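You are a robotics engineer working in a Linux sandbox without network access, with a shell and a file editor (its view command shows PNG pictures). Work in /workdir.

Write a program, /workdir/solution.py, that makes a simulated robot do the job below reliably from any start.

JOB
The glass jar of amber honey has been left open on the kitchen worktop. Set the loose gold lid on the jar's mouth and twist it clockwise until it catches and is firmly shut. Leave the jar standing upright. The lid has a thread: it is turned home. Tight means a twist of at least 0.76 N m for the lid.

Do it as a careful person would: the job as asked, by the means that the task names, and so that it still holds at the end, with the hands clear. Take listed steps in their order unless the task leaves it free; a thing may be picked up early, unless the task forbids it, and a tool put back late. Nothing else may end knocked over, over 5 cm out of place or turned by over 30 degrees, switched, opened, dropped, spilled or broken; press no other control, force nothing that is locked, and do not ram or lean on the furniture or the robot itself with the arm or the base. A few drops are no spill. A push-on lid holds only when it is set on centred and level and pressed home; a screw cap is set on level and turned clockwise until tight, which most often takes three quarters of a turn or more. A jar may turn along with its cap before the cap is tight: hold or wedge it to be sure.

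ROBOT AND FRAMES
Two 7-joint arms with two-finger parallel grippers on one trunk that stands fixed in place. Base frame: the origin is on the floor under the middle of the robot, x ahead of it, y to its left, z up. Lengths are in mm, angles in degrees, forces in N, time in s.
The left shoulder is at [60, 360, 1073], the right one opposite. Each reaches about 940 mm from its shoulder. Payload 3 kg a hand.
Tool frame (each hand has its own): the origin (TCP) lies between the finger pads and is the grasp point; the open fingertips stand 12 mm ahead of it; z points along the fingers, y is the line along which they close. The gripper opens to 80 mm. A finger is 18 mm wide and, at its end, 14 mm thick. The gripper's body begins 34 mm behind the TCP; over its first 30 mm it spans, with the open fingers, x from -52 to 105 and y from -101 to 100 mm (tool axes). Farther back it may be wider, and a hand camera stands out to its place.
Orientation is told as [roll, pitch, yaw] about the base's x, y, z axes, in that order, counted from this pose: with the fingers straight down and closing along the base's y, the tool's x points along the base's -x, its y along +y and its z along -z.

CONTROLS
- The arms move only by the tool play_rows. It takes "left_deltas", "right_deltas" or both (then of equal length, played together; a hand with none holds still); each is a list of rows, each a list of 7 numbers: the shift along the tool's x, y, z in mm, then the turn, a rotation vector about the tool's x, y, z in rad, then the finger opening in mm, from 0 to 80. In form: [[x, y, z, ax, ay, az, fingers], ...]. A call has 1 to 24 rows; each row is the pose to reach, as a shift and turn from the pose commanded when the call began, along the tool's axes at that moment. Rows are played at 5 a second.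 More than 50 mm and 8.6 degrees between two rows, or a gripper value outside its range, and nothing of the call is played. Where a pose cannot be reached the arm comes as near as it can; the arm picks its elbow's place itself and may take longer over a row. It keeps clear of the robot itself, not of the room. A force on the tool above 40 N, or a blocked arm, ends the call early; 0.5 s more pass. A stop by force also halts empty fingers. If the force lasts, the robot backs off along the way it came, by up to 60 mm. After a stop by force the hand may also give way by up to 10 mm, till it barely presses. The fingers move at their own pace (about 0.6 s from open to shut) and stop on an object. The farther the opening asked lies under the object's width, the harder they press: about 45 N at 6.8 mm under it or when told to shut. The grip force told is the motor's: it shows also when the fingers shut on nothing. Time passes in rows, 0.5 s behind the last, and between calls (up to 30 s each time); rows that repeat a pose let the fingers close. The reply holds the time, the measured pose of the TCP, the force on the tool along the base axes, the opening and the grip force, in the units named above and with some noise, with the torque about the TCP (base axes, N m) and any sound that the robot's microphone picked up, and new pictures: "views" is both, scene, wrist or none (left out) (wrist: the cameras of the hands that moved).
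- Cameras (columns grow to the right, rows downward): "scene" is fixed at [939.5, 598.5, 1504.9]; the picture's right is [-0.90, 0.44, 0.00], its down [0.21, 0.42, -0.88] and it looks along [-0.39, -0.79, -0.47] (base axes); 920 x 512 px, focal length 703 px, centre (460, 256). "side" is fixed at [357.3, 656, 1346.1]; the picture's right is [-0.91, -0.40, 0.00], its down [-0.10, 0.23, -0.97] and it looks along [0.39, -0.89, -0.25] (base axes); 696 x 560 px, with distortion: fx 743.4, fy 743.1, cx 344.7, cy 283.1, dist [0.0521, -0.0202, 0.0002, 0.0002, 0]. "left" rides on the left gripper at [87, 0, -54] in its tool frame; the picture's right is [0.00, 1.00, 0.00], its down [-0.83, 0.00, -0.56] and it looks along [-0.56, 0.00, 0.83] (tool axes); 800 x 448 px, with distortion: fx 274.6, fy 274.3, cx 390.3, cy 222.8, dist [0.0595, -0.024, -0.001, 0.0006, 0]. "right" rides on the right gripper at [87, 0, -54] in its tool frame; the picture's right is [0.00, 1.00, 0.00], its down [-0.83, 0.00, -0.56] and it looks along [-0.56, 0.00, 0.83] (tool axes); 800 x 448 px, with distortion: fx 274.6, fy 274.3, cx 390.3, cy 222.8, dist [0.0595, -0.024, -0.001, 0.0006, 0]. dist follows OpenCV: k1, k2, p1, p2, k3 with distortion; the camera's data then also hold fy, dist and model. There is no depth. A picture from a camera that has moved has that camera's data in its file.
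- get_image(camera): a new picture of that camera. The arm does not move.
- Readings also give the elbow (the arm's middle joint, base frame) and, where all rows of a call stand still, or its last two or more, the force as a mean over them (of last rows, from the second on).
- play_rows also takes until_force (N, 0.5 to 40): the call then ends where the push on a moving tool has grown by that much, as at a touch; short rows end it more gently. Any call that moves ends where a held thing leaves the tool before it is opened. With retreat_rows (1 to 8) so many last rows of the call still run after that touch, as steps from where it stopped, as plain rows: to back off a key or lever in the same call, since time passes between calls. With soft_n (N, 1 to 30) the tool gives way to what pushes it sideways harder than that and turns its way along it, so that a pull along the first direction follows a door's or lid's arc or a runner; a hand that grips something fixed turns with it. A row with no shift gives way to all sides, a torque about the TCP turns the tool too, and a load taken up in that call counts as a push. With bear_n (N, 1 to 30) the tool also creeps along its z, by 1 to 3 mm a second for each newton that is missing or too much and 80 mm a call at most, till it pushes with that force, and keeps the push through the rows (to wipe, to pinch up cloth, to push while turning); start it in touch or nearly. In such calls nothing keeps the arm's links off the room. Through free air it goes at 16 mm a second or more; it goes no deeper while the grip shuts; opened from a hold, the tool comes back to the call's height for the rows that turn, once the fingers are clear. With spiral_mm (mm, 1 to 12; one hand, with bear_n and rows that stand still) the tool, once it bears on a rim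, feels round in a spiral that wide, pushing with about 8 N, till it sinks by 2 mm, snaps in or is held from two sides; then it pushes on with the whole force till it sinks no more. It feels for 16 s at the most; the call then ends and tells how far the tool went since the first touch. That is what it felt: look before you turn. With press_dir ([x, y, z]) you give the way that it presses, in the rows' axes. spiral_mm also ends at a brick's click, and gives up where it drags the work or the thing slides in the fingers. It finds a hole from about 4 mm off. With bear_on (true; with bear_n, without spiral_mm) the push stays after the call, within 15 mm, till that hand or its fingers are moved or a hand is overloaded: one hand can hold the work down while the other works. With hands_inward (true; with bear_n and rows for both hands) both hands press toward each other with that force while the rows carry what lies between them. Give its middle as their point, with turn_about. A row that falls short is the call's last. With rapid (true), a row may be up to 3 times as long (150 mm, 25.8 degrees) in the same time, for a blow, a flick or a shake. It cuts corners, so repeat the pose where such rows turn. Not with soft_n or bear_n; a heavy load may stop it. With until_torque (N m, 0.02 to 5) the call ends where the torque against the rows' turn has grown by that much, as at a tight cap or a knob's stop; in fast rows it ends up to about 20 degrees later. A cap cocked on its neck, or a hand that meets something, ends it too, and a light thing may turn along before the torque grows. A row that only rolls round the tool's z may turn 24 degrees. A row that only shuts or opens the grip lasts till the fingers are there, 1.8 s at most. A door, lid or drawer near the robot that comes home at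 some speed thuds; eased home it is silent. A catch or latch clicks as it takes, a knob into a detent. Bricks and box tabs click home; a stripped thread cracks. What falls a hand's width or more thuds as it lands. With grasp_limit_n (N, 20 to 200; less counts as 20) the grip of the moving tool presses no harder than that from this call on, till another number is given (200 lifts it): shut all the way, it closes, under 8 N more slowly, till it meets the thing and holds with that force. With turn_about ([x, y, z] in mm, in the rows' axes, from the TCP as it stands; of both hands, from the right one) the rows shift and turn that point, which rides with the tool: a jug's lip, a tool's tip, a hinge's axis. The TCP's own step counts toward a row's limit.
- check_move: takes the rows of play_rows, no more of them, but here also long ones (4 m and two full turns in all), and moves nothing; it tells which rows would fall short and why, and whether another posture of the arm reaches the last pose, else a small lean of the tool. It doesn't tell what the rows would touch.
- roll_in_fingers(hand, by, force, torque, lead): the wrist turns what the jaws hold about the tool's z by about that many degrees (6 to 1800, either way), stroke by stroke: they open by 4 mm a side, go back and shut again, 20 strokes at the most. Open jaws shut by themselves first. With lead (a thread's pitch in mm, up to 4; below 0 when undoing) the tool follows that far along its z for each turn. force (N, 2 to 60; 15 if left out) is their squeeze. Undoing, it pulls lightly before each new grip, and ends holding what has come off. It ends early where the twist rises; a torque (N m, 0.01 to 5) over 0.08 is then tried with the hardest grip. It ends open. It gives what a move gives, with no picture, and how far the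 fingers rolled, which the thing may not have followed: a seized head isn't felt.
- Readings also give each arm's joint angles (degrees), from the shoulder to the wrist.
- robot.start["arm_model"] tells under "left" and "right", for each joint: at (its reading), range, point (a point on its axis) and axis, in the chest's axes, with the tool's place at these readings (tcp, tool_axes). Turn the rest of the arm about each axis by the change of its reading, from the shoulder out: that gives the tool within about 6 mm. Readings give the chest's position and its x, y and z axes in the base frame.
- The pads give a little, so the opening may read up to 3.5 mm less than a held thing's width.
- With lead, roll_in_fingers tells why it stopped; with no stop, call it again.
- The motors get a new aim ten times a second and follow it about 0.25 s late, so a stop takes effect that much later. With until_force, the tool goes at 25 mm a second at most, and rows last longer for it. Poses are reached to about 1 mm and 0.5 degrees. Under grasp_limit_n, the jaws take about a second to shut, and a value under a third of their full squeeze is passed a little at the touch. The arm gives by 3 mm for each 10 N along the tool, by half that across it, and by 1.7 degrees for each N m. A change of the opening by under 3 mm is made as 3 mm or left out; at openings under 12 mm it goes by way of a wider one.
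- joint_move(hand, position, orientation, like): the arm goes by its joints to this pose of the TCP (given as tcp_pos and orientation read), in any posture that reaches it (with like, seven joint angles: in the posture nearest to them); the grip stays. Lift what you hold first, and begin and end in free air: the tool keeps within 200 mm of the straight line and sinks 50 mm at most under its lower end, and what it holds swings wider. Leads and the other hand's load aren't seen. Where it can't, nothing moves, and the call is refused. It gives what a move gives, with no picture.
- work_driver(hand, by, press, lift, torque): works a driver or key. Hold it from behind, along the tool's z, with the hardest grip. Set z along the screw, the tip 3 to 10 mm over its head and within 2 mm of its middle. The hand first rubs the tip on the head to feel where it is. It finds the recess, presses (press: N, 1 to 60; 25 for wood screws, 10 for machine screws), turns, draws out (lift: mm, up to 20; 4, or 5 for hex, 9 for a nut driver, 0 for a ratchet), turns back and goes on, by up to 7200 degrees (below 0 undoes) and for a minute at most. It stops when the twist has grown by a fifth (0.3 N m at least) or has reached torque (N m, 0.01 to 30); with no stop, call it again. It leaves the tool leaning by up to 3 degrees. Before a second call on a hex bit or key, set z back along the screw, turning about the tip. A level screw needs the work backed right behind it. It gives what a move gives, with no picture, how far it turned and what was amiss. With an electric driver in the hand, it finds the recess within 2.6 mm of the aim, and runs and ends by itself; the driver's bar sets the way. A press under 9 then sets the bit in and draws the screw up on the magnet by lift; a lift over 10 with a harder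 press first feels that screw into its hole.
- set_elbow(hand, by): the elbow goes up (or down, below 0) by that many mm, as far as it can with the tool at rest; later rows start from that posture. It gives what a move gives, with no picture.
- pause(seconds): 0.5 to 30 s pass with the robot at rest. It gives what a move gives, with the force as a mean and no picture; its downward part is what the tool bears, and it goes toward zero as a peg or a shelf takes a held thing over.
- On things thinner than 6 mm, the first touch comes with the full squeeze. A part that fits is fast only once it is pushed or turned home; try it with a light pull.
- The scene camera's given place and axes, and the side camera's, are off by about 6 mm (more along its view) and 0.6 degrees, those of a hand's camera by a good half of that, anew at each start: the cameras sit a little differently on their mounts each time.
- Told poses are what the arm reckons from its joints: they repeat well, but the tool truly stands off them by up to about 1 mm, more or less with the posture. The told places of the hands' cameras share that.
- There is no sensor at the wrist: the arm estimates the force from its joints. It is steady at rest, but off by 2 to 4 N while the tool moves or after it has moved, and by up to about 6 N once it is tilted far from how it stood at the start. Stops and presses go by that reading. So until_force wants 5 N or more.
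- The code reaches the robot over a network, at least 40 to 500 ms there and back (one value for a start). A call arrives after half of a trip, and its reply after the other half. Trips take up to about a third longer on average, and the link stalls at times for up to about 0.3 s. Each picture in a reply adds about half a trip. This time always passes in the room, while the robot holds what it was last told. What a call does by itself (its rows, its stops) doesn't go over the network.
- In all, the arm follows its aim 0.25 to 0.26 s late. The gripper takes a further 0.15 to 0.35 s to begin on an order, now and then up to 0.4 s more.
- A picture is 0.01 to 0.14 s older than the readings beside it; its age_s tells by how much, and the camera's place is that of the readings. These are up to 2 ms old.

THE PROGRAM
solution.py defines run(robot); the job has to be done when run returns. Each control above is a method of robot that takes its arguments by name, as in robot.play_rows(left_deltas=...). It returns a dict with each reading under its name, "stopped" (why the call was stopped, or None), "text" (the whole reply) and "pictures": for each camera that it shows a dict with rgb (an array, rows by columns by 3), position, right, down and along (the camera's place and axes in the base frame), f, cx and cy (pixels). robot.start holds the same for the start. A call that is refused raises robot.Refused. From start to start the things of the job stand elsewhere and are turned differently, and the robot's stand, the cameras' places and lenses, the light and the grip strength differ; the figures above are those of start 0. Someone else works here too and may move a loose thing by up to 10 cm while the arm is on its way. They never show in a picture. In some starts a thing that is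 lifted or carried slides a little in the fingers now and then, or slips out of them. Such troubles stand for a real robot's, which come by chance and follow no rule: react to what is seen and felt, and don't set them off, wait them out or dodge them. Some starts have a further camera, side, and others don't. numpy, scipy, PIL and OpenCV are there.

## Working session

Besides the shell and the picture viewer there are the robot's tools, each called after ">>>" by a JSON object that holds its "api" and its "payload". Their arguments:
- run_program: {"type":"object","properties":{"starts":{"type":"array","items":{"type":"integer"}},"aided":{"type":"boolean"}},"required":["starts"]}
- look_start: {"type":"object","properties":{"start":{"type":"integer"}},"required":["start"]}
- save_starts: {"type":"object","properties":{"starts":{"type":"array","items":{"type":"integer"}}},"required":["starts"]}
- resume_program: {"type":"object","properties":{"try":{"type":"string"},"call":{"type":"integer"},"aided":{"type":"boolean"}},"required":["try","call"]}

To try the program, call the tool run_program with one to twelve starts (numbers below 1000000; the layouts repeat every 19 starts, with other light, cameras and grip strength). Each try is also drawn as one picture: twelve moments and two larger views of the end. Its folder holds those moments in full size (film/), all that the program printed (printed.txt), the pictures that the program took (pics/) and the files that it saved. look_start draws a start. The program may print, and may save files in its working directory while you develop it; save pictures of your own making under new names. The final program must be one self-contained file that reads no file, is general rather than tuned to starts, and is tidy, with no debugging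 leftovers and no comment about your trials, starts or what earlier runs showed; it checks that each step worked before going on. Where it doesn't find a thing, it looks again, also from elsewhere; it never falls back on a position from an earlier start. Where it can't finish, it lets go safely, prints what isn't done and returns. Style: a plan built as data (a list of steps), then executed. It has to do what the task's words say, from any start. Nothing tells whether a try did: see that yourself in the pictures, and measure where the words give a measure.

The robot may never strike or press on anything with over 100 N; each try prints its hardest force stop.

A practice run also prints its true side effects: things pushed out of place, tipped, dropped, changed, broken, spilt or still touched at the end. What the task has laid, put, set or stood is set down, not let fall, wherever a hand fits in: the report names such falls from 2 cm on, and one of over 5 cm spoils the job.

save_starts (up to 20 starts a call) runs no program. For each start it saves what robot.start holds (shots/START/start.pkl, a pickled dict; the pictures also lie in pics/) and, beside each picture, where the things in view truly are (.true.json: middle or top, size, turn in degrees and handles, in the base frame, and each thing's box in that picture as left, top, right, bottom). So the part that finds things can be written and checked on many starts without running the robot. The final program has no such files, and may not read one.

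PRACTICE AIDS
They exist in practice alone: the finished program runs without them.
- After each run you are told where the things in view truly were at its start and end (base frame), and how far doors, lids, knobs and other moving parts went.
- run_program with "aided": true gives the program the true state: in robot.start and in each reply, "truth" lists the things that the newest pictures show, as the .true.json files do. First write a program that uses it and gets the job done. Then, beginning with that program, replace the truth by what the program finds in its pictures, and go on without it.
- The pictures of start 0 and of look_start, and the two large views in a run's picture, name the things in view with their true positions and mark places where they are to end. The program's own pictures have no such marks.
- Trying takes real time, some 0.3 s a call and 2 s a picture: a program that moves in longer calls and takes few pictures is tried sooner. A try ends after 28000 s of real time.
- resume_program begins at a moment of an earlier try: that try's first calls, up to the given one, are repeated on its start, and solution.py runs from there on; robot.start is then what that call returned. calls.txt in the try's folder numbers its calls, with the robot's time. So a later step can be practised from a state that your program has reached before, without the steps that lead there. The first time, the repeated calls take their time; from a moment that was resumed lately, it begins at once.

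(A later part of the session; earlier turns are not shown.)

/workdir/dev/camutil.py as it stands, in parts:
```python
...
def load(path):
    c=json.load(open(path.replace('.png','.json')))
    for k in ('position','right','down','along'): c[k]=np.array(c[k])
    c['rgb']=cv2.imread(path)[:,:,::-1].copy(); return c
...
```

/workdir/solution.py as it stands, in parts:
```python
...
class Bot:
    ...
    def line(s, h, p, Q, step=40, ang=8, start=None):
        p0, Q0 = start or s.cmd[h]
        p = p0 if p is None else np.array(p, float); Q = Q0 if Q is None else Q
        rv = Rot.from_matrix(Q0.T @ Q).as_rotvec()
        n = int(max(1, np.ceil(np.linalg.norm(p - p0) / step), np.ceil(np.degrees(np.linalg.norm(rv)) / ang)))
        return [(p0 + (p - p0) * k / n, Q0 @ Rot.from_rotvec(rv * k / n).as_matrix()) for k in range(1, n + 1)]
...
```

View /workdir/dev/a.png

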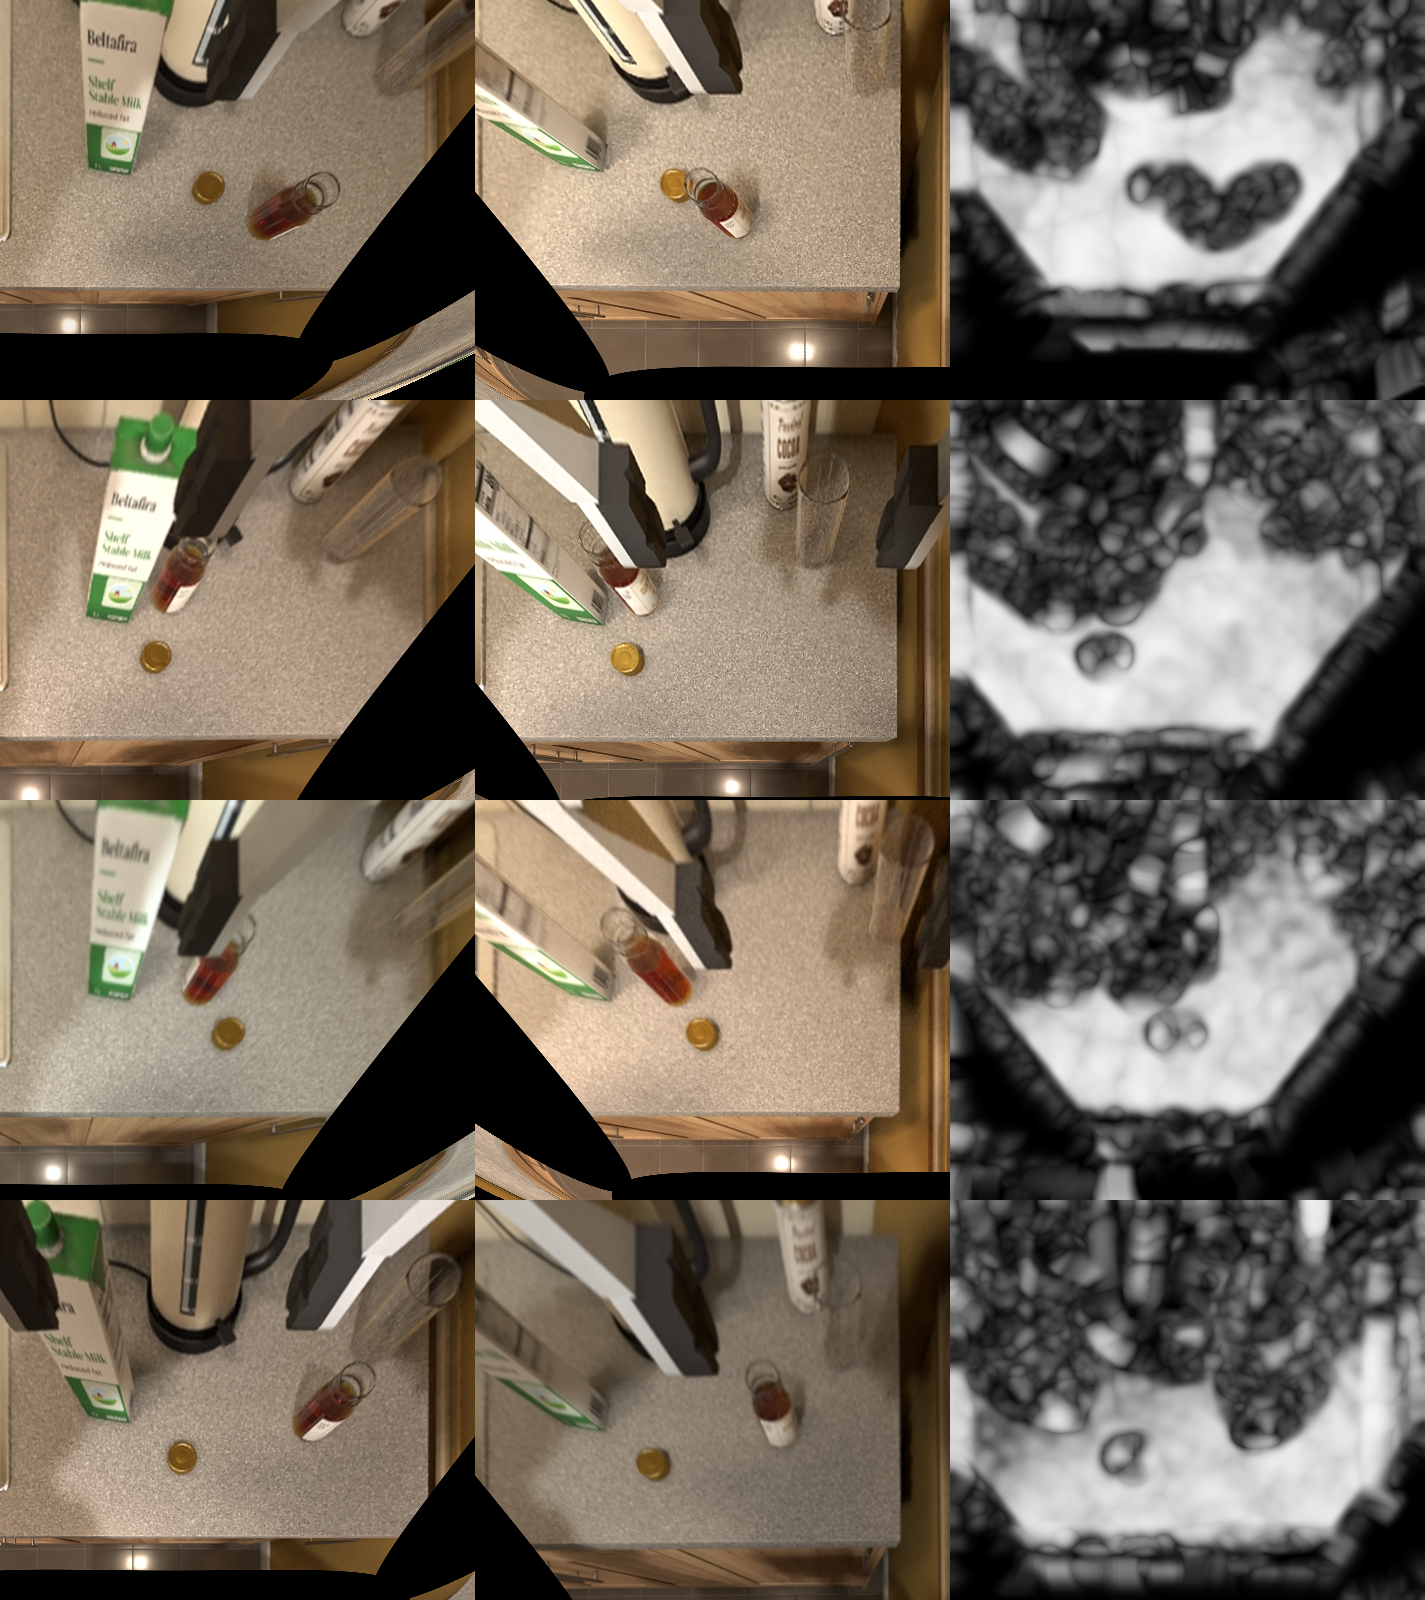

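```bash
cd /workdir/dev; cat > p_head.py <<'E'
import itertools

import cv2
import numpy as np
from scipy import ndimage
from scipy.optimize import least_squares
from scipy.spatial.transform import Rotation

UP = np.array([0.0, 0.0, 1.0])
FINGERS_DOWN = np.diag([-1.0, 1.0, -1.0])


def turn(vector):
    """Rotation matrix of a rotation vector (rad)."""
    return cv2.Rodrigues(np.asarray(vector, float))[0]


def yawed(degrees):
    return turn(UP * np.radians(degrees))


def attitude(yaw, tilt=0.0):
    """Tool axes. At yaw 0 the camera is on the robot's side; a tilt above 0 lowers the camera."""
    return yawed(yaw) @ turn([0, -np.radians(tilt), 0]) @ FINGERS_DOWN

E
cat > p_view.py <<'E'

class View:
    """A hand camera's picture, with its mount's error (shift, turn; camera axes) taken out."""

    def __init__(self, hand, picture, mount):
        self.hand, self.picture = hand, picture
        self.told = np.array([picture[k] for k in ("right", "down", "along")], float).T
        self.matrix = np.array([[picture["f"], 0, picture["cx"]],
                                [0, picture.get("fy", picture["f"]), picture["cy"]], [0, 0, 1.0]])
        self.dist = np.array(picture.get("dist", np.zeros(5)), float)
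        self.log = np.log(picture["rgb"].astype(np.float32) + 6)
        self.set_mount(mount)

    def set_mount(self, mount):
        self.place = self.picture["position"] + self.told @ mount[:3]
        self.axes = self.told @ turn(np.radians(mount[3:]))

    def project(self, points):
        """Pixels of points; -1 for those outside the picture."""
        local = (points - self.place) @ self.axes
        depth = np.maximum(local[..., 2], 1e-3)
        x, y = np.clip(local[..., 0] / depth, -9, 9), np.clip(local[..., 1] / depth, -9, 9)
        k1, k2, p1, p2, k3 = self.dist
        r2 = x * x + y * y
        gain = 1 + r2 * (k1 + r2 * (k2 + r2 * k3))
        u = self.matrix[0, 0] * (x * gain + 2 * p1 * x * y + p2 * (r2 + 2 * x * x)) + self.matrix[0, 2]
        v = self.matrix[1, 1] * (y * gain + p1 * (r2 + 2 * y * y) + 2 * p2 * x * y) + self.matrix[1, 2]
        rows, columns = self.log.shape[:2]
        inside = (local[..., 2] > 5) & (r2 < 2.6) & (u > 1) & (u < columns - 2) & (v > 1) & (v < rows - 2)
        return np.where(inside[..., None], np.stack([u, v], -1), -1).astype(np.float32)


def sample(image, pixels):
    return cv2.remap(image, pixels, None, cv2.INTER_LINEAR, borderMode=cv2.BORDER_CONSTANT)


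CELL = 2.0
MAP_X, MAP_Y = np.arange(340, 1260, CELL), np.arange(-460, 460, CELL)


def plane(z, every=1):
    x, y = np.meshgrid(MAP_X[::every], MAP_Y[::every], indexing="ij")
    return np.stack([x, y, np.full_like(x, z)], -1)


def grain(view, z):
    """The fine pattern that a view shows on the level plane at z, as a map; 0 where unseen."""
    pixels = view.project(plane(z))
    grey = sample(view.log.mean(2), pixels)
    band = cv2.GaussianBlur(grey, (0, 0), 0.8) - cv2.GaussianBlur(grey, (0, 0), 2.2)
    band /= np.sqrt(cv2.GaussianBlur(band * band, (0, 0), 2.0) + 1e-5)
    return band * ndimage.minimum_filter(pixels[..., 0] >= 0, 5)


def same_spots(first, second, reach, half=11, pitch=24):
    """Places (x, y) in two grain maps that show the same spot."""
    found, edge = [], half + reach
    for i, j in itertools.product(*(range(edge, n - edge, pitch) for n in first.shape)):
        patch = first[i - half:i + half + 1, j - half:j + half + 1]
        if not patch.all() or not second[i, j]:
            continue
        score = cv2.matchTemplate(second[i - edge:i + edge + 1, j - edge:j + edge + 1], patch, cv2.TM_CCOEFF_NORMED)
        a, b = np.unravel_index(score.argmax(), score.shape)
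        if score[a, b] < 0.6 or min(a, b) == 0 or max(a, b) == 2 * reach or (score > 0.7 * score[a, b]).sum() > 12:
            continue
        fine = [0.5 * (s[0] - s[2]) / (s[0] - 2 * s[1] + s[2]) for s in (score[a - 1:a + 2, b], score[a, b - 1:b + 2])]
        here = np.array([MAP_X[i], MAP_Y[j]])
        found.append([here, here + CELL * (np.array([a, b]) + fine - reach)])
    return np.array(found).reshape(-1, 2, 2)


def rough_height(first, second):
    """Height of the level surface on which two views agree most."""
    heights = np.arange(780.0, 1050.0, 15.0)
    counts = [len(same_spots(grain(first, z), grain(second, z), 6, pitch=36)) for z in heights]
    return heights[np.argmax(ndimage.gaussian_filter1d(np.array(counts, float), 0.7))], max(counts)


def calibrate(views, z, mounts):
    """The worktop's height and both cameras' mount errors that make the views agree on its pattern."""
    start = np.r_[mounts["left"], mounts["right"], z]
    for reach in (10, 3):
        maps = [grain(view, start[12]) for view in views]
        pairs = []
        for i, j in itertools.combinations(range(len(views)), 2):
            spots = same_spots(maps[i], maps[j], reach)
            spots = np.concatenate([spots, np.full((len(spots), 2, 1), start[12])], 2)
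            pairs.append([(views[k], (spots[:, n] - views[k].place) @ views[k].axes) for n, k in enumerate((i, j))])

        def misfit(guess):
            for view in views:
                view.set_mount(guess[:6] if view.hand == "left" else guess[6:12])
            gaps = []
            for pair in pairs:
                rays = [(view.place, local @ view.axes.T) for view, local in pair]
                a, b = (place[:2] + ray[:, :2] * (guess[12] - place[2]) / ray[:, 2:] for place, ray in rays)
                gaps.append((a - b).ravel())
            return np.r_[np.concatenate(gaps), guess[:12] / np.tile([3, 3, 3, 0.4, 0.4, 0.4], 2)]

        start = least_squares(misfit, start, loss="soft_l1", x_scale="jac").x
        left = misfit(start)
    return start[12], {"left": start[:6], "right": start[6:12]}, left


def bare_worktop(views, z):
    """For each view, the map cells where it sees the worktop itself."""
    maps = [grain(view, z) for view in views]
    seen = [np.zeros(m.shape, bool) for m in maps]
    for i, j in itertools.combinations(range(len(views)), 2):
        agree = cv2.GaussianBlur(maps[i] * maps[j], (0, 0), 4.0) > 0.45
        agree = ndimage.binary_opening(agree, np.ones((3, 3)), iterations=3)
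        seen[i] |= agree
        seen[j] |= agree
    return seen


def front_edge(seen):
    """The x at which the worktop begins."""
    width = ndimage.minimum_filter1d(np.any(seen, 0).sum(1), 31, origin=-15) * CELL
    return MAP_X[np.argmax(width > 150)] if width.max() > 150 else None

E
cat > t2.py <<'E'
exec(open('p_head.py').read()); exec(open('p_view.py').read())
import pickle,time
np.set_printoptions(precision=2, suppress=True, linewidth=200)
for i in range(0,19,2):
    s=pickle.load(open(f'../shots/{i}/start.pkl','rb')); t=time.time()
    V=[View(h,s['pictures'][h],np.zeros(6)) for h in ('left','right')]
    z,n=rough_height(*V); t1=time.time()-t
    z2,m,res=calibrate(V,z,{h:np.zeros(6) for h in ('left','right')})
    print(i,z,n,round(z2,1),m,len(res),res.std().round(2),front_edge(bare_worktop(V,z2)),round(t1,1),round(time.time()-t,1))
E
python3 t2.py
```

```text
0 915.0 36 908.2 {'left': array([-0.21, -0.31,  0.89, -0.2 ,  0.01,  0.  ]), 'right': array([ 0.21,  0.31, -0.89,  0.11, -0.32, -0.26])} 198 0.21 626.0 1.1 1.3
2 915.0 40 906.7 {'left': array([-0.18,  0.65,  2.04,  0.02,  0.11, -0.03]), 'right': array([ 0.18, -0.65, -2.04, -0.11, -0.19, -0.43])} 190 0.21 580.0 1.0 1.2
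4 900.0 48 908.9 {'left': array([-0.15,  1.5 ,  2.2 ,  0.01,  0.03, -0.28]), 'right': array([ 0.15, -1.5 , -2.2 ,  0.01,  0.41,  0.03])} 196 0.21 570.0 1.0 1.2
6 900.0 37 905.5 {'left': array([-0.08, -0.04,  0.8 , -0.16,  0.19,  0.19]), 'right': array([ 0.08,  0.04, -0.8 , -0.12,  0.36,  0.04])} 178 0.26 578.0 0.9 1.1
8 900.0 43 903.0 {'left': array([-0.11, -0.36,  1.01,  0.04,  0.12,  0.05]), 'right': array([ 0.11,  0.36, -1.01, -0.08,  0.06,  0.02])} 208 0.25 528.0 1.1 1.3
10 900.0 32 905.2 {'left': array([ 0.3 , -1.9 ,  1.94,  0.05, -0.04, -0.05]), 'right': array([-0.3 ,  1.9 , -1.93, -0.41,  0.18,  0.23])} 200 0.23 574.0 1.0 1.3
12 915.0 19 909.8 {'left': array([-0.19, -0.56,  2.62,  0.22, -0.01, -0.19]), 'right': array([ 0.19,  0.55, -2.62, -0.18,  0.  ,  0.01])} 166 0.26 624.0 1.0 1.2
14 900.0 33 901.7 {'left': array([-0.03, -0.64,  1.66, -0.01, -0.09, -0.15]), 'right': array([ 0.03,  0.65, -1.66,  0.21, -0.06, -0.01])} 172 0.16 530.0 1.0 1.2
16 900.0 38 903.4 {'left': array([ 0.03, -1.22, -3.49, -0.11, -0.38, -0.19]), 'right': array([-0.03,  1.23,  3.49, -0.3 , -0.26,  0.28])} 192 0.23 580.0 1.0 1.2
18 915.0 24 909.6 {'left': array([-0.17, -0.21, -2.9 , -0.03, -0.34, -0.06]), 'right': array([ 0.17,  0.21,  2.9 , -0.16, -0.19,  0.02])} 178 0.26 510.0 1.1 1.3
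```

```bash
cd /workdir/dev; cat > p_robot0.py <<'E'

def between(start, end, step=40.0, angle=8.0):
    """Poses from just after start up to end, along a straight line."""
    (p0, r0), (p1, r1) = start, end
    spin = cv2.Rodrigues(r0.T @ r1)[0].ravel()
    n = int(np.ceil(max(1, np.linalg.norm(p1 - p0) / step, np.degrees(np.linalg.norm(spin)) / angle)))
    return [(p0 + (p1 - p0) * k / n, r0 @ turn(spin * k / n)) for k in range(1, n + 1)]


def through(start, waypoints, step=40.0, angle=8.0):
    return [pose for a, b in zip([start] + waypoints, waypoints) for pose in between(a, b, step, angle)]


class Hands:
    def __init__(self, robot):
        self.robot, self.state = robot, dict(robot.start)
        self.opening = {"left": 80.0, "right": 80.0}

    def pose(self, hand):
        axes = Rotation.from_euler("xyz", self.state[hand + "_orientation"], degrees=True).as_matrix()
        return np.array(self.state[hand + "_tcp_pos"], float), axes @ FINGERS_DOWN

    def play(self, paths, views="none", **options):
        count = max(map(len, paths.values()))
        for first in range(0, count, 24):
            rows = {}
            for hand, path in paths.items():
                place, axes = self.pose(hand)
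                part = [path[min(k, len(path) - 1)] for k in range(first, min(first + 24, count))]
                rows[hand + "_deltas"] = [[*(axes.T @ (p - place)).tolist(), *cv2.Rodrigues(axes.T @ r)[0].ravel().tolist(),
                                           self.opening[hand]] for p, r in part]
            reply = self.robot.play_rows(**rows, views=views if first + 24 >= count else "none", **options)
            self.state.update(reply)
            if reply["stopped"]:
                print(reply['stopped'])
                break
        return reply
E
cat > e6.py <<'E'
def run(robot):
    H = Hands(robot); zero = np.zeros(6)
    def go(way):
        paths = {h: through(H.pose(h), w) + [w[-1]] for h, w in way.items()}
        r = H.play(paths, views='wrist')
        for h in way: print(r['time_s'], h, np.round(H.pose(h)[0] - way[h][-1][0], 1), r[h + '_joint angles'], r[h + '_elbow'])
        return [View(h, r['pictures'][h], zero) for h in way]
    S = {'left': 1, 'right': -1}
    V = go({h: [(np.array([500., s * 170, 1250]), attitude(0, 10))] for h, s in S.items()})
    z, n = rough_height(*V); z, m, _ = calibrate(V, z, {h: zero for h in S}); e = front_edge(bare_worktop(V, z)); print(z, e)
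    go({h: [(np.array([min(e + 150, 740), s * 200, z + 310]), attitude(-s * 85, 0))] for h, s in S.items()})
    go({h: [(np.array([min(e + 250, 810), s * 150, z + 300]), attitude(-s * 180 - s * 15, -35))] for h, s in S.items()})
    go({h: [(np.array([min(e + 120, 720), s * 200, z + 300]), attitude(-s * 90, 0)), (np.array([e + 80, s * 170, z + 270]), attitude(-s * 20, 25))] for h, s in S.items()})
E
cat p_head.py p_view.py p_robot0.py e6.py > ../solution.py
```

```text
(no output)
```

>>> {"api": "run_program", "payload": {"starts": [3,14,0]}}

```text
start 3: the program ran to its end; ended at 18 s after 5 calls; force stops 0; side effects: none; picture: runs/007_start3/film.png
truly, at the start (base frame, mm): honey jar middle [803.0, 113.0, 958.0], turned -7.0 degrees; lid middle [788.0, 230.0, 1111.0], turned -100.0 degrees; shelf stable milk carton middle [788.0, 230.0, 1011.0], turned -100.0 degrees; lid middle [680.0, 140.0, 917.0], turned 90.0 degrees
truly, at the end (base frame, mm): honey jar middle [803.0, 113.0, 958.0], turned -7.0 degrees; lid middle [788.0, 230.0, 1111.0], turned -100.0 degrees; shelf stable milk carton middle [788.0, 230.0, 1011.0], turned -100.0 degrees; lid middle [680.0, 140.0, 917.0], turned 90.0 degrees; tumbler middle [900.0, -230.0, 956.0], turned 90.0 degrees; kettle lid middle [979.0, 65.0, 1125.0], turned to -0.0 degrees (shut 0.0, open 82.0); kettle switch middle [881.0, 12.0, 948.0], turned to 0.0 degrees (shut 0.0, open 14.0); kettle middle [978.0, 37.0, 1024.0], turned -90.0 degrees; lid middle [1028.0, -170.0, 1030.0], turned -80.0 degrees
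truly, parts that move: kettle lid turns from 0 (shut) to 82 (open) degrees: -0 at the start, -0 to -0 on the way, -0 at the end; kettle switch turns from 0 (shut) to 14 (open) degrees: 0 at the start, 0 to 0 on the way, 0 at the end
1.9 left [-0.1 -0.4  0. ] [8.1, -20.8, 13.9, 116.1, 1.3, 74.8, 21.4] [20.0, 346.0, 1397.0]
1.9 right [ 0.4 -0.2 -0.2] [17.9, -20.2, 5.9, 116.1, -2.2, 74.7, 23.9] [26.9, -361.9, 1397.9]
909.2598832655221 524.0
6.6 left [ 0.7  0.2 -0.5] [8.6, 15.0, 7.3, 77.1, -2.0, 88.2, -69.1] [218.0, 326.1, 1356.9]
6.6 right [-0.3  0.3 -0.5] [16.2, 14.7, -2.1, 77.4, 1.0, 88.1, -70.8] [214.1, -318.0, 1358.0]
10.8 left [-0.1  0.   1.4] [-0.4, 15.7, 19.1, 91.2, -8.8, 38.9, -173.7] [221.0, 334.0, 1356.1]
10.8 right [ 0.3 -0.4  0.3] [7.5, 15.3, 10.2, 91.2, -6.2, 38.7, -174.9] [218.1, -324.1, 1357.0]
17.4 left [-0.4  0.1 -0.2] [5.6, -11.1, 12.8, 123.1, 4.6, 42.8, -4.2] [76.0, 340.0, 1399.1]
17.4 right [ 0.4  0.  -0.5] [12.8, -10.8, 6.0, 123.2, 2.0, 42.4, -2.1] [79.1, -346.9, 1399.0]

start 14: the program ran to its end; ended at 17 s after 5 calls; force stops 0; side effects: none; picture: runs/007_start14/film.png
truly, at the start (base frame, mm): honey jar middle [755.0, -7.0, 958.0], turned -153.0 degrees; lid middle [738.0, 230.0, 1111.0], turned -100.0 degrees; shelf stable milk carton middle [738.0, 230.0, 1011.0], turned -100.0 degrees; kettle lid middle [928.0, 65.0, 1125.0], turned to -0.0 degrees (shut 0.0, open 82.0); lid middle [571.0, 40.0, 917.0], turned 90.0 degrees; tumbler middle [791.0, -330.0, 956.0], turned 90.0 degrees; kettle switch middle [831.0, 13.0, 948.0], turned to 0.0 degrees (shut 0.0, open 14.0); kettle middle [928.0, 37.0, 1024.0], turned -90.0 degrees
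truly, at the end (base frame, mm): honey jar middle [755.0, -7.0, 958.0], turned -153.0 degrees; lid middle [738.0, 230.0, 1111.0], turned -100.0 degrees; shelf stable milk carton middle [738.0, 230.0, 1011.0], turned -100.0 degrees; lid middle [571.0, 40.0, 917.0], turned 90.0 degrees; tumbler middle [791.0, -330.0, 956.0], turned 90.0 degrees; kettle switch middle [831.0, 13.0, 948.0], turned to 0.0 degrees (shut 0.0, open 14.0); kettle lid middle [928.0, 65.0, 1125.0], turned to -0.0 degrees (shut 0.0, open 82.0); lid middle [919.0, -270.0, 1030.0], turned -80.0 degrees; cocoa tin middle [919.0, -270.0, 973.0], turned -80.0 degrees; kettle middle [928.0, 37.0, 1024.0], turned -90.0 degrees
truly, parts that move: kettle lid turns from 0 (shut) to 82 (open) degrees: -0 at the start, -0 to -0 on the way, -0 at the end; kettle switch turns from 0 (shut) to 14 (open) degrees: 0 at the start, 0 to 0 on the way, 0 at the end
1.8 left [-0.2 -0.4 -0.5] [11.0, -20.6, 11.6, 116.2, 0.2, 74.7, 22.2] [21.7, 350.0, 1396.8]
1.8 right [-0.2 -0.3  0.3] [8.7, -20.7, 13.3, 116.1, 0.9, 74.9, 21.7] [21.0, -346.7, 1397.0]
900.5447091118672 478.0
6.5 left [ 0.4  0.2 -0.2] [13.2, 5.4, 2.6, 91.1, 0.0, 83.7, -69.4] [168.0, 331.1, 1380.0]
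6.5 right [ 0.4  0.4 -0.8] [11.3, 5.3, 4.8, 91.5, -0.5, 83.2, -69.2] [166.9, -331.8, 1380.0]
10.5 left [0.5 0.5 0.9] [9.3, 7.1, 8.7, 103.5, -4.8, 34.2, -174.2] [176.1, 327.9, 1377.0]
10.5 right [0.3 0.1 0.9] [7.3, 7.3, 10.9, 103.0, -5.0, 35.2, -174.2] [177.9, -329.2, 1376.0]
17.2 left [ 0.4 -0.2 -0.3] [7.1, -18.4, 12.9, 131.5, 5.7, 41.6, -3.0] [34.9, 345.1, 1398.2]
17.2 right [-0.3 -0.4 -0.3] [5.3, -18.7, 14.6, 131.7, 6.6, 41.4, -3.9] [32.9, -342.0, 1398.0]

start 0: the program ran to its end; ended at 18 s after 5 calls; force stops 0; side effects: none; picture: runs/007_start0/film.png
truly, at the start (base frame, mm): honey jar middle [755.0, -74.0, 958.0], turned 10.0 degrees; lid middle [888.0, 230.0, 1111.0], turned -100.0 degrees; shelf stable milk carton middle [888.0, 230.0, 1011.0], turned -100.0 degrees; lid middle [822.0, 40.0, 917.0], turned 90.0 degrees
truly, at the end (base frame, mm): honey jar middle [755.0, -74.0, 958.0], turned 10.0 degrees; lid middle [888.0, 230.0, 1111.0], turned -100.0 degrees; shelf stable milk carton middle [888.0, 230.0, 1011.0], turned -100.0 degrees; lid middle [822.0, 40.0, 917.0], turned 90.0 degrees; kettle switch middle [981.0, 13.0, 948.0], turned to 0.0 degrees (shut 0.0, open 14.0); kettle lid middle [1078.0, 65.0, 1125.0], turned to -0.0 degrees (shut 0.0, open 82.0); kettle middle [1078.0, 37.0, 1024.0], turned -90.0 degrees; tumbler middle [1042.0, -330.0, 956.0], turned 90.0 degrees
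truly, parts that move: kettle lid turns from 0 (shut) to 82 (open) degrees: -0 at the start, -0 to -0 on the way, -0 at the end; kettle switch turns from 0 (shut) to 14 (open) degrees: 0 at the start, 0 to 0 on the way, 0 at the end
2.0 left [-0.1  0.1 -0.1] [12.0, -20.4, 10.7, 115.9, -0.2, 75.1, 22.4] [23.0, 351.8, 1397.0]
2.0 right [-0.6 -0.8  0.4] [9.7, -20.8, 12.4, 116.2, 0.9, 74.9, 21.6] [20.9, -348.9, 1397.1]
908.9700459514762 620.0
7.0 left [ 0.2 -0.6  1.6] [9.8, 33.2, 6.1, 49.0, -3.2, 97.9, -70.5] [296.9, 310.1, 1291.9]
7.0 right [ 0.3  0.9 -0.1] [8.7, 33.1, 8.4, 49.5, -4.9, 97.6, -70.1] [295.8, -312.1, 1292.8]
11.1 left [-0.2  0.4 -0.2] [-1.9, 23.4, 21.9, 80.9, -12.9, 42.5, -172.7] [257.0, 336.0, 1332.9]
11.1 right [-0.1 -0.9  0. ] [-3.5, 23.6, 24.0, 81.0, -14.4, 42.6, -171.6] [257.0, -339.1, 1332.1]
17.7 left [ 0.3 -0.2 -0.4] [12.1, 5.2, 4.3, 104.5, 1.9, 45.2, -4.7] [167.0, 330.9, 1380.1]
17.7 right [ 0.1 -0.3  0.1] [10.3, 5.3, 6.1, 104.1, 1.5, 45.9, -4.7] [168.0, -330.9, 1379.8]
```

```bash
cd /workdir/dev; cat > devutil.py <<'E'
import json,glob,pickle,time,os,sys
np.set_printoptions(precision=2, suppress=True, linewidth=200)
def loadpic(path):
    c=json.load(open(path.replace('.png','.json')))
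    for k in ('position','right','down','along'): c[k]=np.array(c[k])
    c['rgb']=cv2.imread(path)[:,:,::-1].copy(); return c
def wrist_files(run):
    return [f for f in sorted(glob.glob(f'/workdir/runs/{run}/pics/*.png')) if f.endswith(('left.png','right.png'))]
def hand_of(f): return 'left' if f.endswith('left.png') else 'right'
def true_things(start):
    T={}
    for f in glob.glob(f'/workdir/shots/{start%19}/pics/*.true.json'):
        for t in json.load(open(f))['things']:
            if t['name']=='honey jar': T['jar']=np.array(t['centre'])
            if t['name']=='lid' and 50<t['size'][0]<70: T['lid']=np.array(t['centre'])
    return T
E
cat > t3.py <<'E'
for f in ('p_head.py','p_view.py','devutil.py'): exec(open(f).read())
out=[]
for run in ('007_start3','007_start14','007_start0'):
    V=[View(hand_of(f),loadpic(f),np.zeros(6)) for f in wrist_files(run)]
    t=time.time()
    z,m,res=calibrate(V,905,{h:np.zeros(6) for h in ('left','right')})
    seen=bare_worktop(V,z)
    print(run,len(V),round(z,2),m,len(res),res.std().round(2),front_edge(seen),time.time()-t)
    X,Y,Z=np.meshgrid(MAP_X[::4],MAP_Y[::4],np.arange(4,256,8.)+z,indexing='ij')
    P=np.stack([X,Y,Z],-1); full=np.ones(X.shape,bool)
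    for v,s in zip(V,seen):
        hit=v.place[:2]+(P[...,:2]-v.place[:2])*((z-v.place[2])/(Z-v.place[2]))[...,None]
        idx=np.moveaxis((hit-[MAP_X[0],MAP_Y[0]])/CELL,-1,0)
        full&=~(ndimage.map_coordinates(s.astype(np.uint8),idx,order=0).astype(bool)&(Z<v.place[2]-20))
    hm=(full*(Z-z)).max(2)
    a=cv2.applyColorMap(cv2.resize(hm.astype(np.uint8),(460,460),interpolation=cv2.INTER_NEAREST),cv2.COLORMAP_JET)[::-1,::-1]
    b=cv2.cvtColor((np.sum(seen,0)*25).astype(np.uint8),cv2.COLOR_GRAY2BGR)[::-1,::-1]
    c=[sample(V[k].picture['rgb'],V[k].project(plane(z)))[::-1,::-1,::-1]*(0.5+0.5*seen[k][::-1,::-1,None]) for k in (6,7)]
    out.append(np.hstack([a,b]+c).astype(np.uint8))
cv2.imwrite('a.png',np.vstack(out))
E
python3 t3.py
```

```text
007_start3 10 910.45 {'left': array([-0.71,  1.03, -2.73,  0.09, -0.16,  0.45]), 'right': array([-1.76,  0.86, -3.38, -0.22, -0.12, -0.03])} 8092 0.53 510.0 4.991851806640625
007_start14 10 908.07 {'left': array([-3.46, -4.97, -5.37, -0.12, -0.08, -0.02]), 'right': array([ 1.8 , -2.79, -8.44,  0.17, -0.15,  0.1 ])} 7752 0.62 462.0 4.876233100891113
007_start0 10 911.2 {'left': array([ 1.61,  0.68, -0.94, -0.16,  0.06, -0.11]), 'right': array([ 2.64,  1.24, -1.64,  0.07, -0.21, -0.33])} 8012 1.03 618.0 4.7939605712890625
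```

View /workdir/dev/a.png

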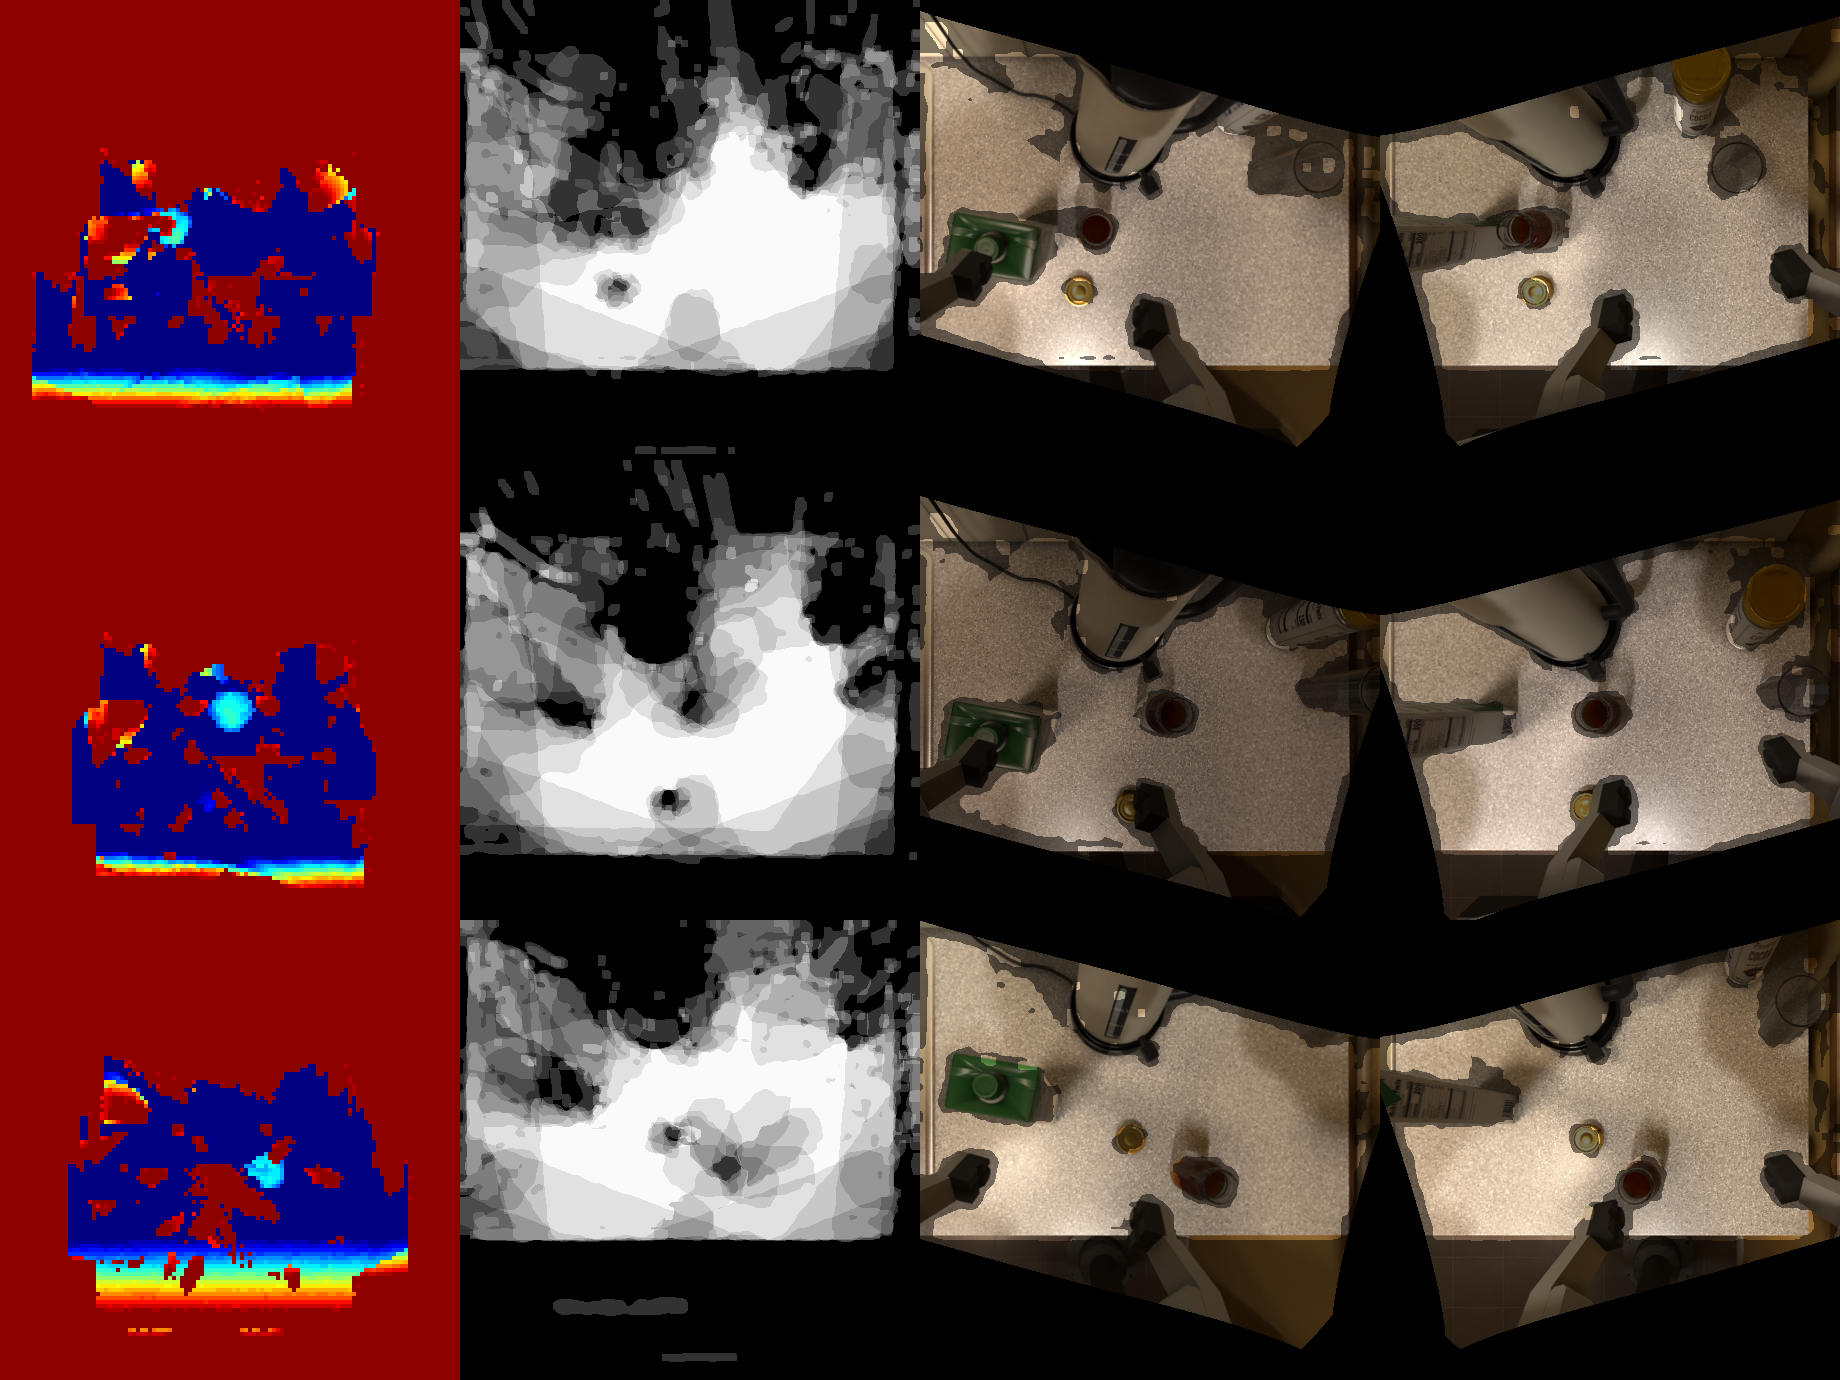

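```bash
cd /workdir/dev; python3 - <<'E'
s=open('p_view.py').read()
a=s.index('def calibrate'); b=s.index('def bare_worktop')
s=s[:a]+'''def calibrate(views, z):
    """The worktop's height and the cameras' mount errors that make the views agree on its pattern.

    Unknowns: the height, six numbers for each mount, and six more for each view's own small error.
    """
    spread = np.r_[50.0, np.tile([3, 3, 3, 0.4, 0.4, 0.4], 2), np.tile([0.5, 0.5, 0.5, 0.06, 0.06, 0.06], len(views))]
    columns = [np.r_[0, 1 + 6 * (view.hand == "right") + np.arange(6), 13 + 6 * k + np.arange(6)]
               for k, view in enumerate(views)]
    guess = np.zeros(len(spread))

    def landing(k, rays, own):
        """Where rays of view k meet the worktop, for the unknowns `own` of that view."""
        views[k].set_mount(own[1:7] + own[7:])
        rays = rays @ views[k].axes.T
        return (views[k].place[:2] + rays[:, :2] * (z + own[0] - views[k].place[2]) / rays[:, 2:]).ravel()

    for reach in (10, 3):
        height = z + guess[0]
        maps = [grain(view, height) for view in views]
        pairs = []
        for pair in itertools.combinations(range(len(views)), 2):
            spots = same_spots(maps[pair[0]], maps[pair[1]], reach)
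            spots = np.concatenate([spots, np.full((len(spots), 2, 1), height)], 2)
            pairs.append([(k, (spots[:, n] - views[k].place) @ views[k].axes) for n, k in enumerate(pair)])
        for _ in range(4):
            normal, pull = np.diag(spread ** -2), -guess / spread ** 2
            for pair in pairs:
                gap, slope = 0, np.zeros((2 * len(pair[0][1]), len(guess)))
                for sign, (k, rays) in zip((1, -1), pair):
                    own = guess[columns[k]]
                    here = landing(k, rays, own)
                    gap = gap + sign * here
                    slope[:, columns[k]] += sign * np.array([landing(k, rays, own + d) - here
                                                             for d in 0.01 * np.eye(13)]).T / 0.01
                weight = 1 / (1 + (gap / 1.5) ** 2)
                normal, pull = normal + slope.T @ (slope * weight[:, None]), pull - slope.T @ (gap * weight)
            guess = guess + np.linalg.solve(normal, pull)
        for k, view in enumerate(views):
            view.set_mount(guess[columns[k]][1:7] + guess[columns[k]][7:])
    DBG.update(own=guess[13:].reshape(-1,6), sd=np.sqrt(np.diag(np.linalg.inv(normal)))[:13], res=np.concatenate([landing(p[0][0],p[0][1],guess[columns[p[0][0]]])-landing(p[1][0],p[1][1],guess[columns[p[1][0]]]) for p in pairs]))
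    return z + guess[0], {"left": guess[1:7], "right": guess[7:13]}

DBG={}
'''+s[b:]
open('p_view.py','w').write(s)
E
cat > t4.py <<'E'
for f in ('p_head.py','p_view.py','devutil.py'): exec(open(f).read())
def toolpic(p):
    q=dict(p); q['position']=np.array([87,0,-54.]); q['right']=np.array([0,1.,0]); q['down']=np.array([-0.8274,0,-0.5616]); q['along']=np.array([-0.5616,0,0.8274]); return q
out=[]
for run in ('007_start3','007_start14','007_start0'):
    V=[View(hand_of(f),loadpic(f),np.zeros(6)) for f in wrist_files(run)]
    t=time.time()
    z,m=calibrate(V,905)
    print(run,len(V),round(z,2),m,DBG['res'].std().round(2),np.median(abs(DBG['res'])),time.time()-t); print(DBG['sd']); print(DBG['own'])
    row=[]
    for k in (8,9):
        v=View(V[k].hand,toolpic(V[k].picture),m[V[k].hand])
        Zs,Ys=np.meshgrid(np.arange(20,-10,-0.1),np.r_[np.arange(-60,-35,0.1),np.arange(35,60,0.1)],indexing='ij')
        im=sample(v.picture['rgb'],v.project(np.stack([np.full_like(Zs,9),Ys,Zs],-1)))[:,:,::-1].copy()
        im=(255*(im/255.)**0.6).astype(np.uint8)
        cv2.line(im,(0,80),(500,80),(0,255,0)); cv2.line(im,(200,0),(200,300),(0,255,0)); cv2.line(im,(300,0),(300,300),(0,255,0)); row.append(im)
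    out.append(np.hstack(row))
cv2.imwrite('a.png',np.vstack(out))
E
python3 t4.py
```

```text
007_start3 10 910.49 {'left': array([-0.47,  0.53, -2.76,  0.03, -0.17,  0.44]), 'right': array([-1.74,  1.2 , -3.76, -0.18, -0.13, -0.03])} 0.27 0.08065678690439881 4.709293603897095
[0.72 0.31 0.42 0.7  0.03 0.04 0.04 0.3  0.41 0.7  0.03 0.04 0.04]
[[ 0.37  0.19 -0.04  0.01 -0.03 -0.  ]
 [ 0.2   0.2   0.27 -0.01 -0.02 -0.  ]
 [-0.   -0.32  0.   -0.02  0.   -0.05]
 [ 0.38  0.04  0.51 -0.04 -0.02 -0.02]
 [-0.59 -0.23 -0.12 -0.02  0.05  0.01]
 [-0.61  0.13 -0.31  0.02  0.02  0.01]
 [ 0.55  0.54  0.13  0.09 -0.03  0.08]
 [ 0.21 -0.12 -0.77  0.07  0.07  0.04]
 [-0.34 -0.18 -0.05 -0.06  0.   -0.03]
 [-0.23 -0.21  0.2  -0.05 -0.05 -0.03]]
007_start14 10 909.02 {'left': array([-3.4 , -3.72, -5.19, -0.01, -0.09,  0.02]), 'right': array([ 1.66, -2.07, -8.3 ,  0.2 , -0.13,  0.15])} 0.23 0.07518990565678507 4.883607387542725
[0.7  0.29 0.41 0.71 0.03 0.04 0.04 0.3  0.41 0.72 0.03 0.04 0.04]
[[ 0.03  0.26  0.07 -0.   -0.05 -0.02]
 [ 0.48  0.03  0.16  0.01 -0.02 -0.  ]
 [-0.04 -0.28 -0.18 -0.03 -0.05 -0.09]
 [ 0.42  0.12  0.01 -0.01 -0.02 -0.  ]
 [-0.47  0.06 -0.09 -0.1   0.05  0.09]
 [-0.56  0.06 -0.45 -0.02  0.06 -0.02]
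 [ 0.34  0.22 -0.19  0.2   0.03  0.09]
 [ 0.04  0.09 -0.17  0.04 -0.04  0.01]
 [ 0.04 -0.36  0.25 -0.07  0.01 -0.08]
 [-0.33 -0.37  0.22 -0.01  0.02  0.03]]
007_start0 10 911.57 {'left': array([ 1.51,  0.67, -2.05, -0.19,  0.1 , -0.06]), 'right': array([ 2.57,  1.59, -2.56,  0.09, -0.21, -0.33])} 0.27 0.09516876193625023 4.327662944793701
[0.72 0.3  0.41 0.69 0.03 0.03 0.04 0.3  0.41 0.7  0.03 0.03 0.04]
[[-0.05  0.03 -0.36 -0.02  0.04  0.  ]
 [ 0.42 -0.06 -0.04 -0.03 -0.03  0.01]
 [ 0.23  0.61 -0.2  -0.06  0.05 -0.03]
 [ 0.17 -0.09  0.22 -0.08 -0.02 -0.02]
 [ 0.07 -0.69  0.58  0.06 -0.03 -0.04]
 [-0.33 -0.36  0.43  0.04  0.05 -0.01]
 [ 0.03  0.05 -0.14  0.05 -0.09  0.07]
 [ 0.17  0.46 -0.44  0.13  0.01  0.  ]
 [-0.24  0.02  0.07 -0.04  0.03  0.  ]
 [-0.35  0.09 -0.24 -0.06 -0.02  0.01]]
```

View /workdir/dev/a.png

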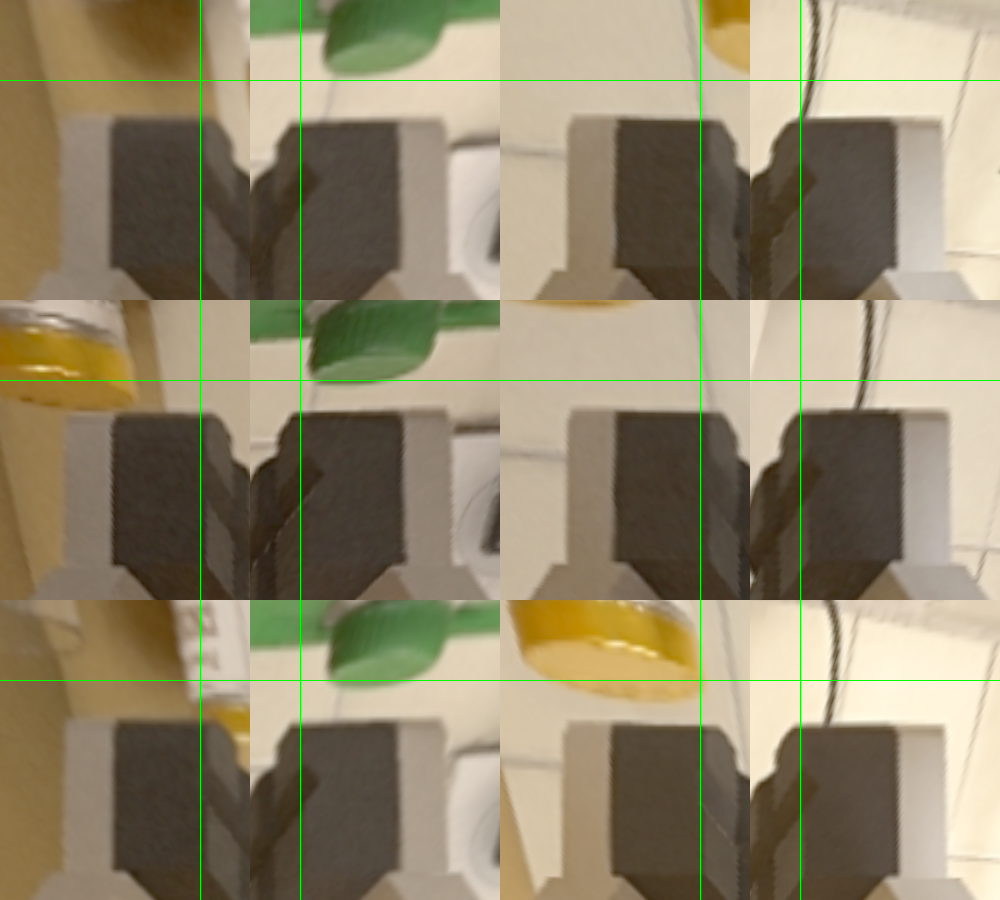

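```bash
cd /workdir/dev; cat > t5.py <<'E'
for f in ('p_head.py','p_view.py','devutil.py'): exec(open(f).read())
R='/workdir/runs/'
files=[R+'007_start3/pics/'+os.path.basename(wrist_files('007_start3')[6]),R+'002_start5/pics/023_left.png',R+'003_start18/pics/016_right.png',R+'003_start18/pics/013_left.png','/workdir/shots/13/pics/000_right.png','/workdir/shots/6/pics/000_left.png']
out=[]
for f in files:
    v=View(hand_of(f),loadpic(f),np.zeros(6))
    L=cv2.GaussianBlur(v.log,(0,0),0.7)
    c=np.stack([L[...,0]-L[...,1],L[...,1]-L[...,2]],-1)
    px=v.project(plane(910,5)); ok=px[...,0]>=0
    s=sample(c,px)[ok]; s=s[(abs(s)<0.4).all(1)]
    ref=np.median(s,0); print(ref)
    c-=ref
    a=cv2.applyColorMap(np.clip((c[...,0]+0.25)*170,0,255).astype(np.uint8),cv2.COLORMAP_JET)
    b=cv2.applyColorMap(np.clip((c[...,1]+0.25)*170,0,255).astype(np.uint8),cv2.COLORMAP_JET)
    out.append(cv2.resize(np.hstack([v.picture['rgb'][:,:,::-1],a,b]),None,fx=0.7,fy=0.7,interpolation=cv2.INTER_AREA))
cv2.imwrite('a.png',np.vstack(out))
E
python3 t5.py
```

```text
[0.14 0.16]
[0.11 0.17]
[0.1  0.17]
[0.15 0.17]
[0.1  0.15]
[0.06 0.14]
```

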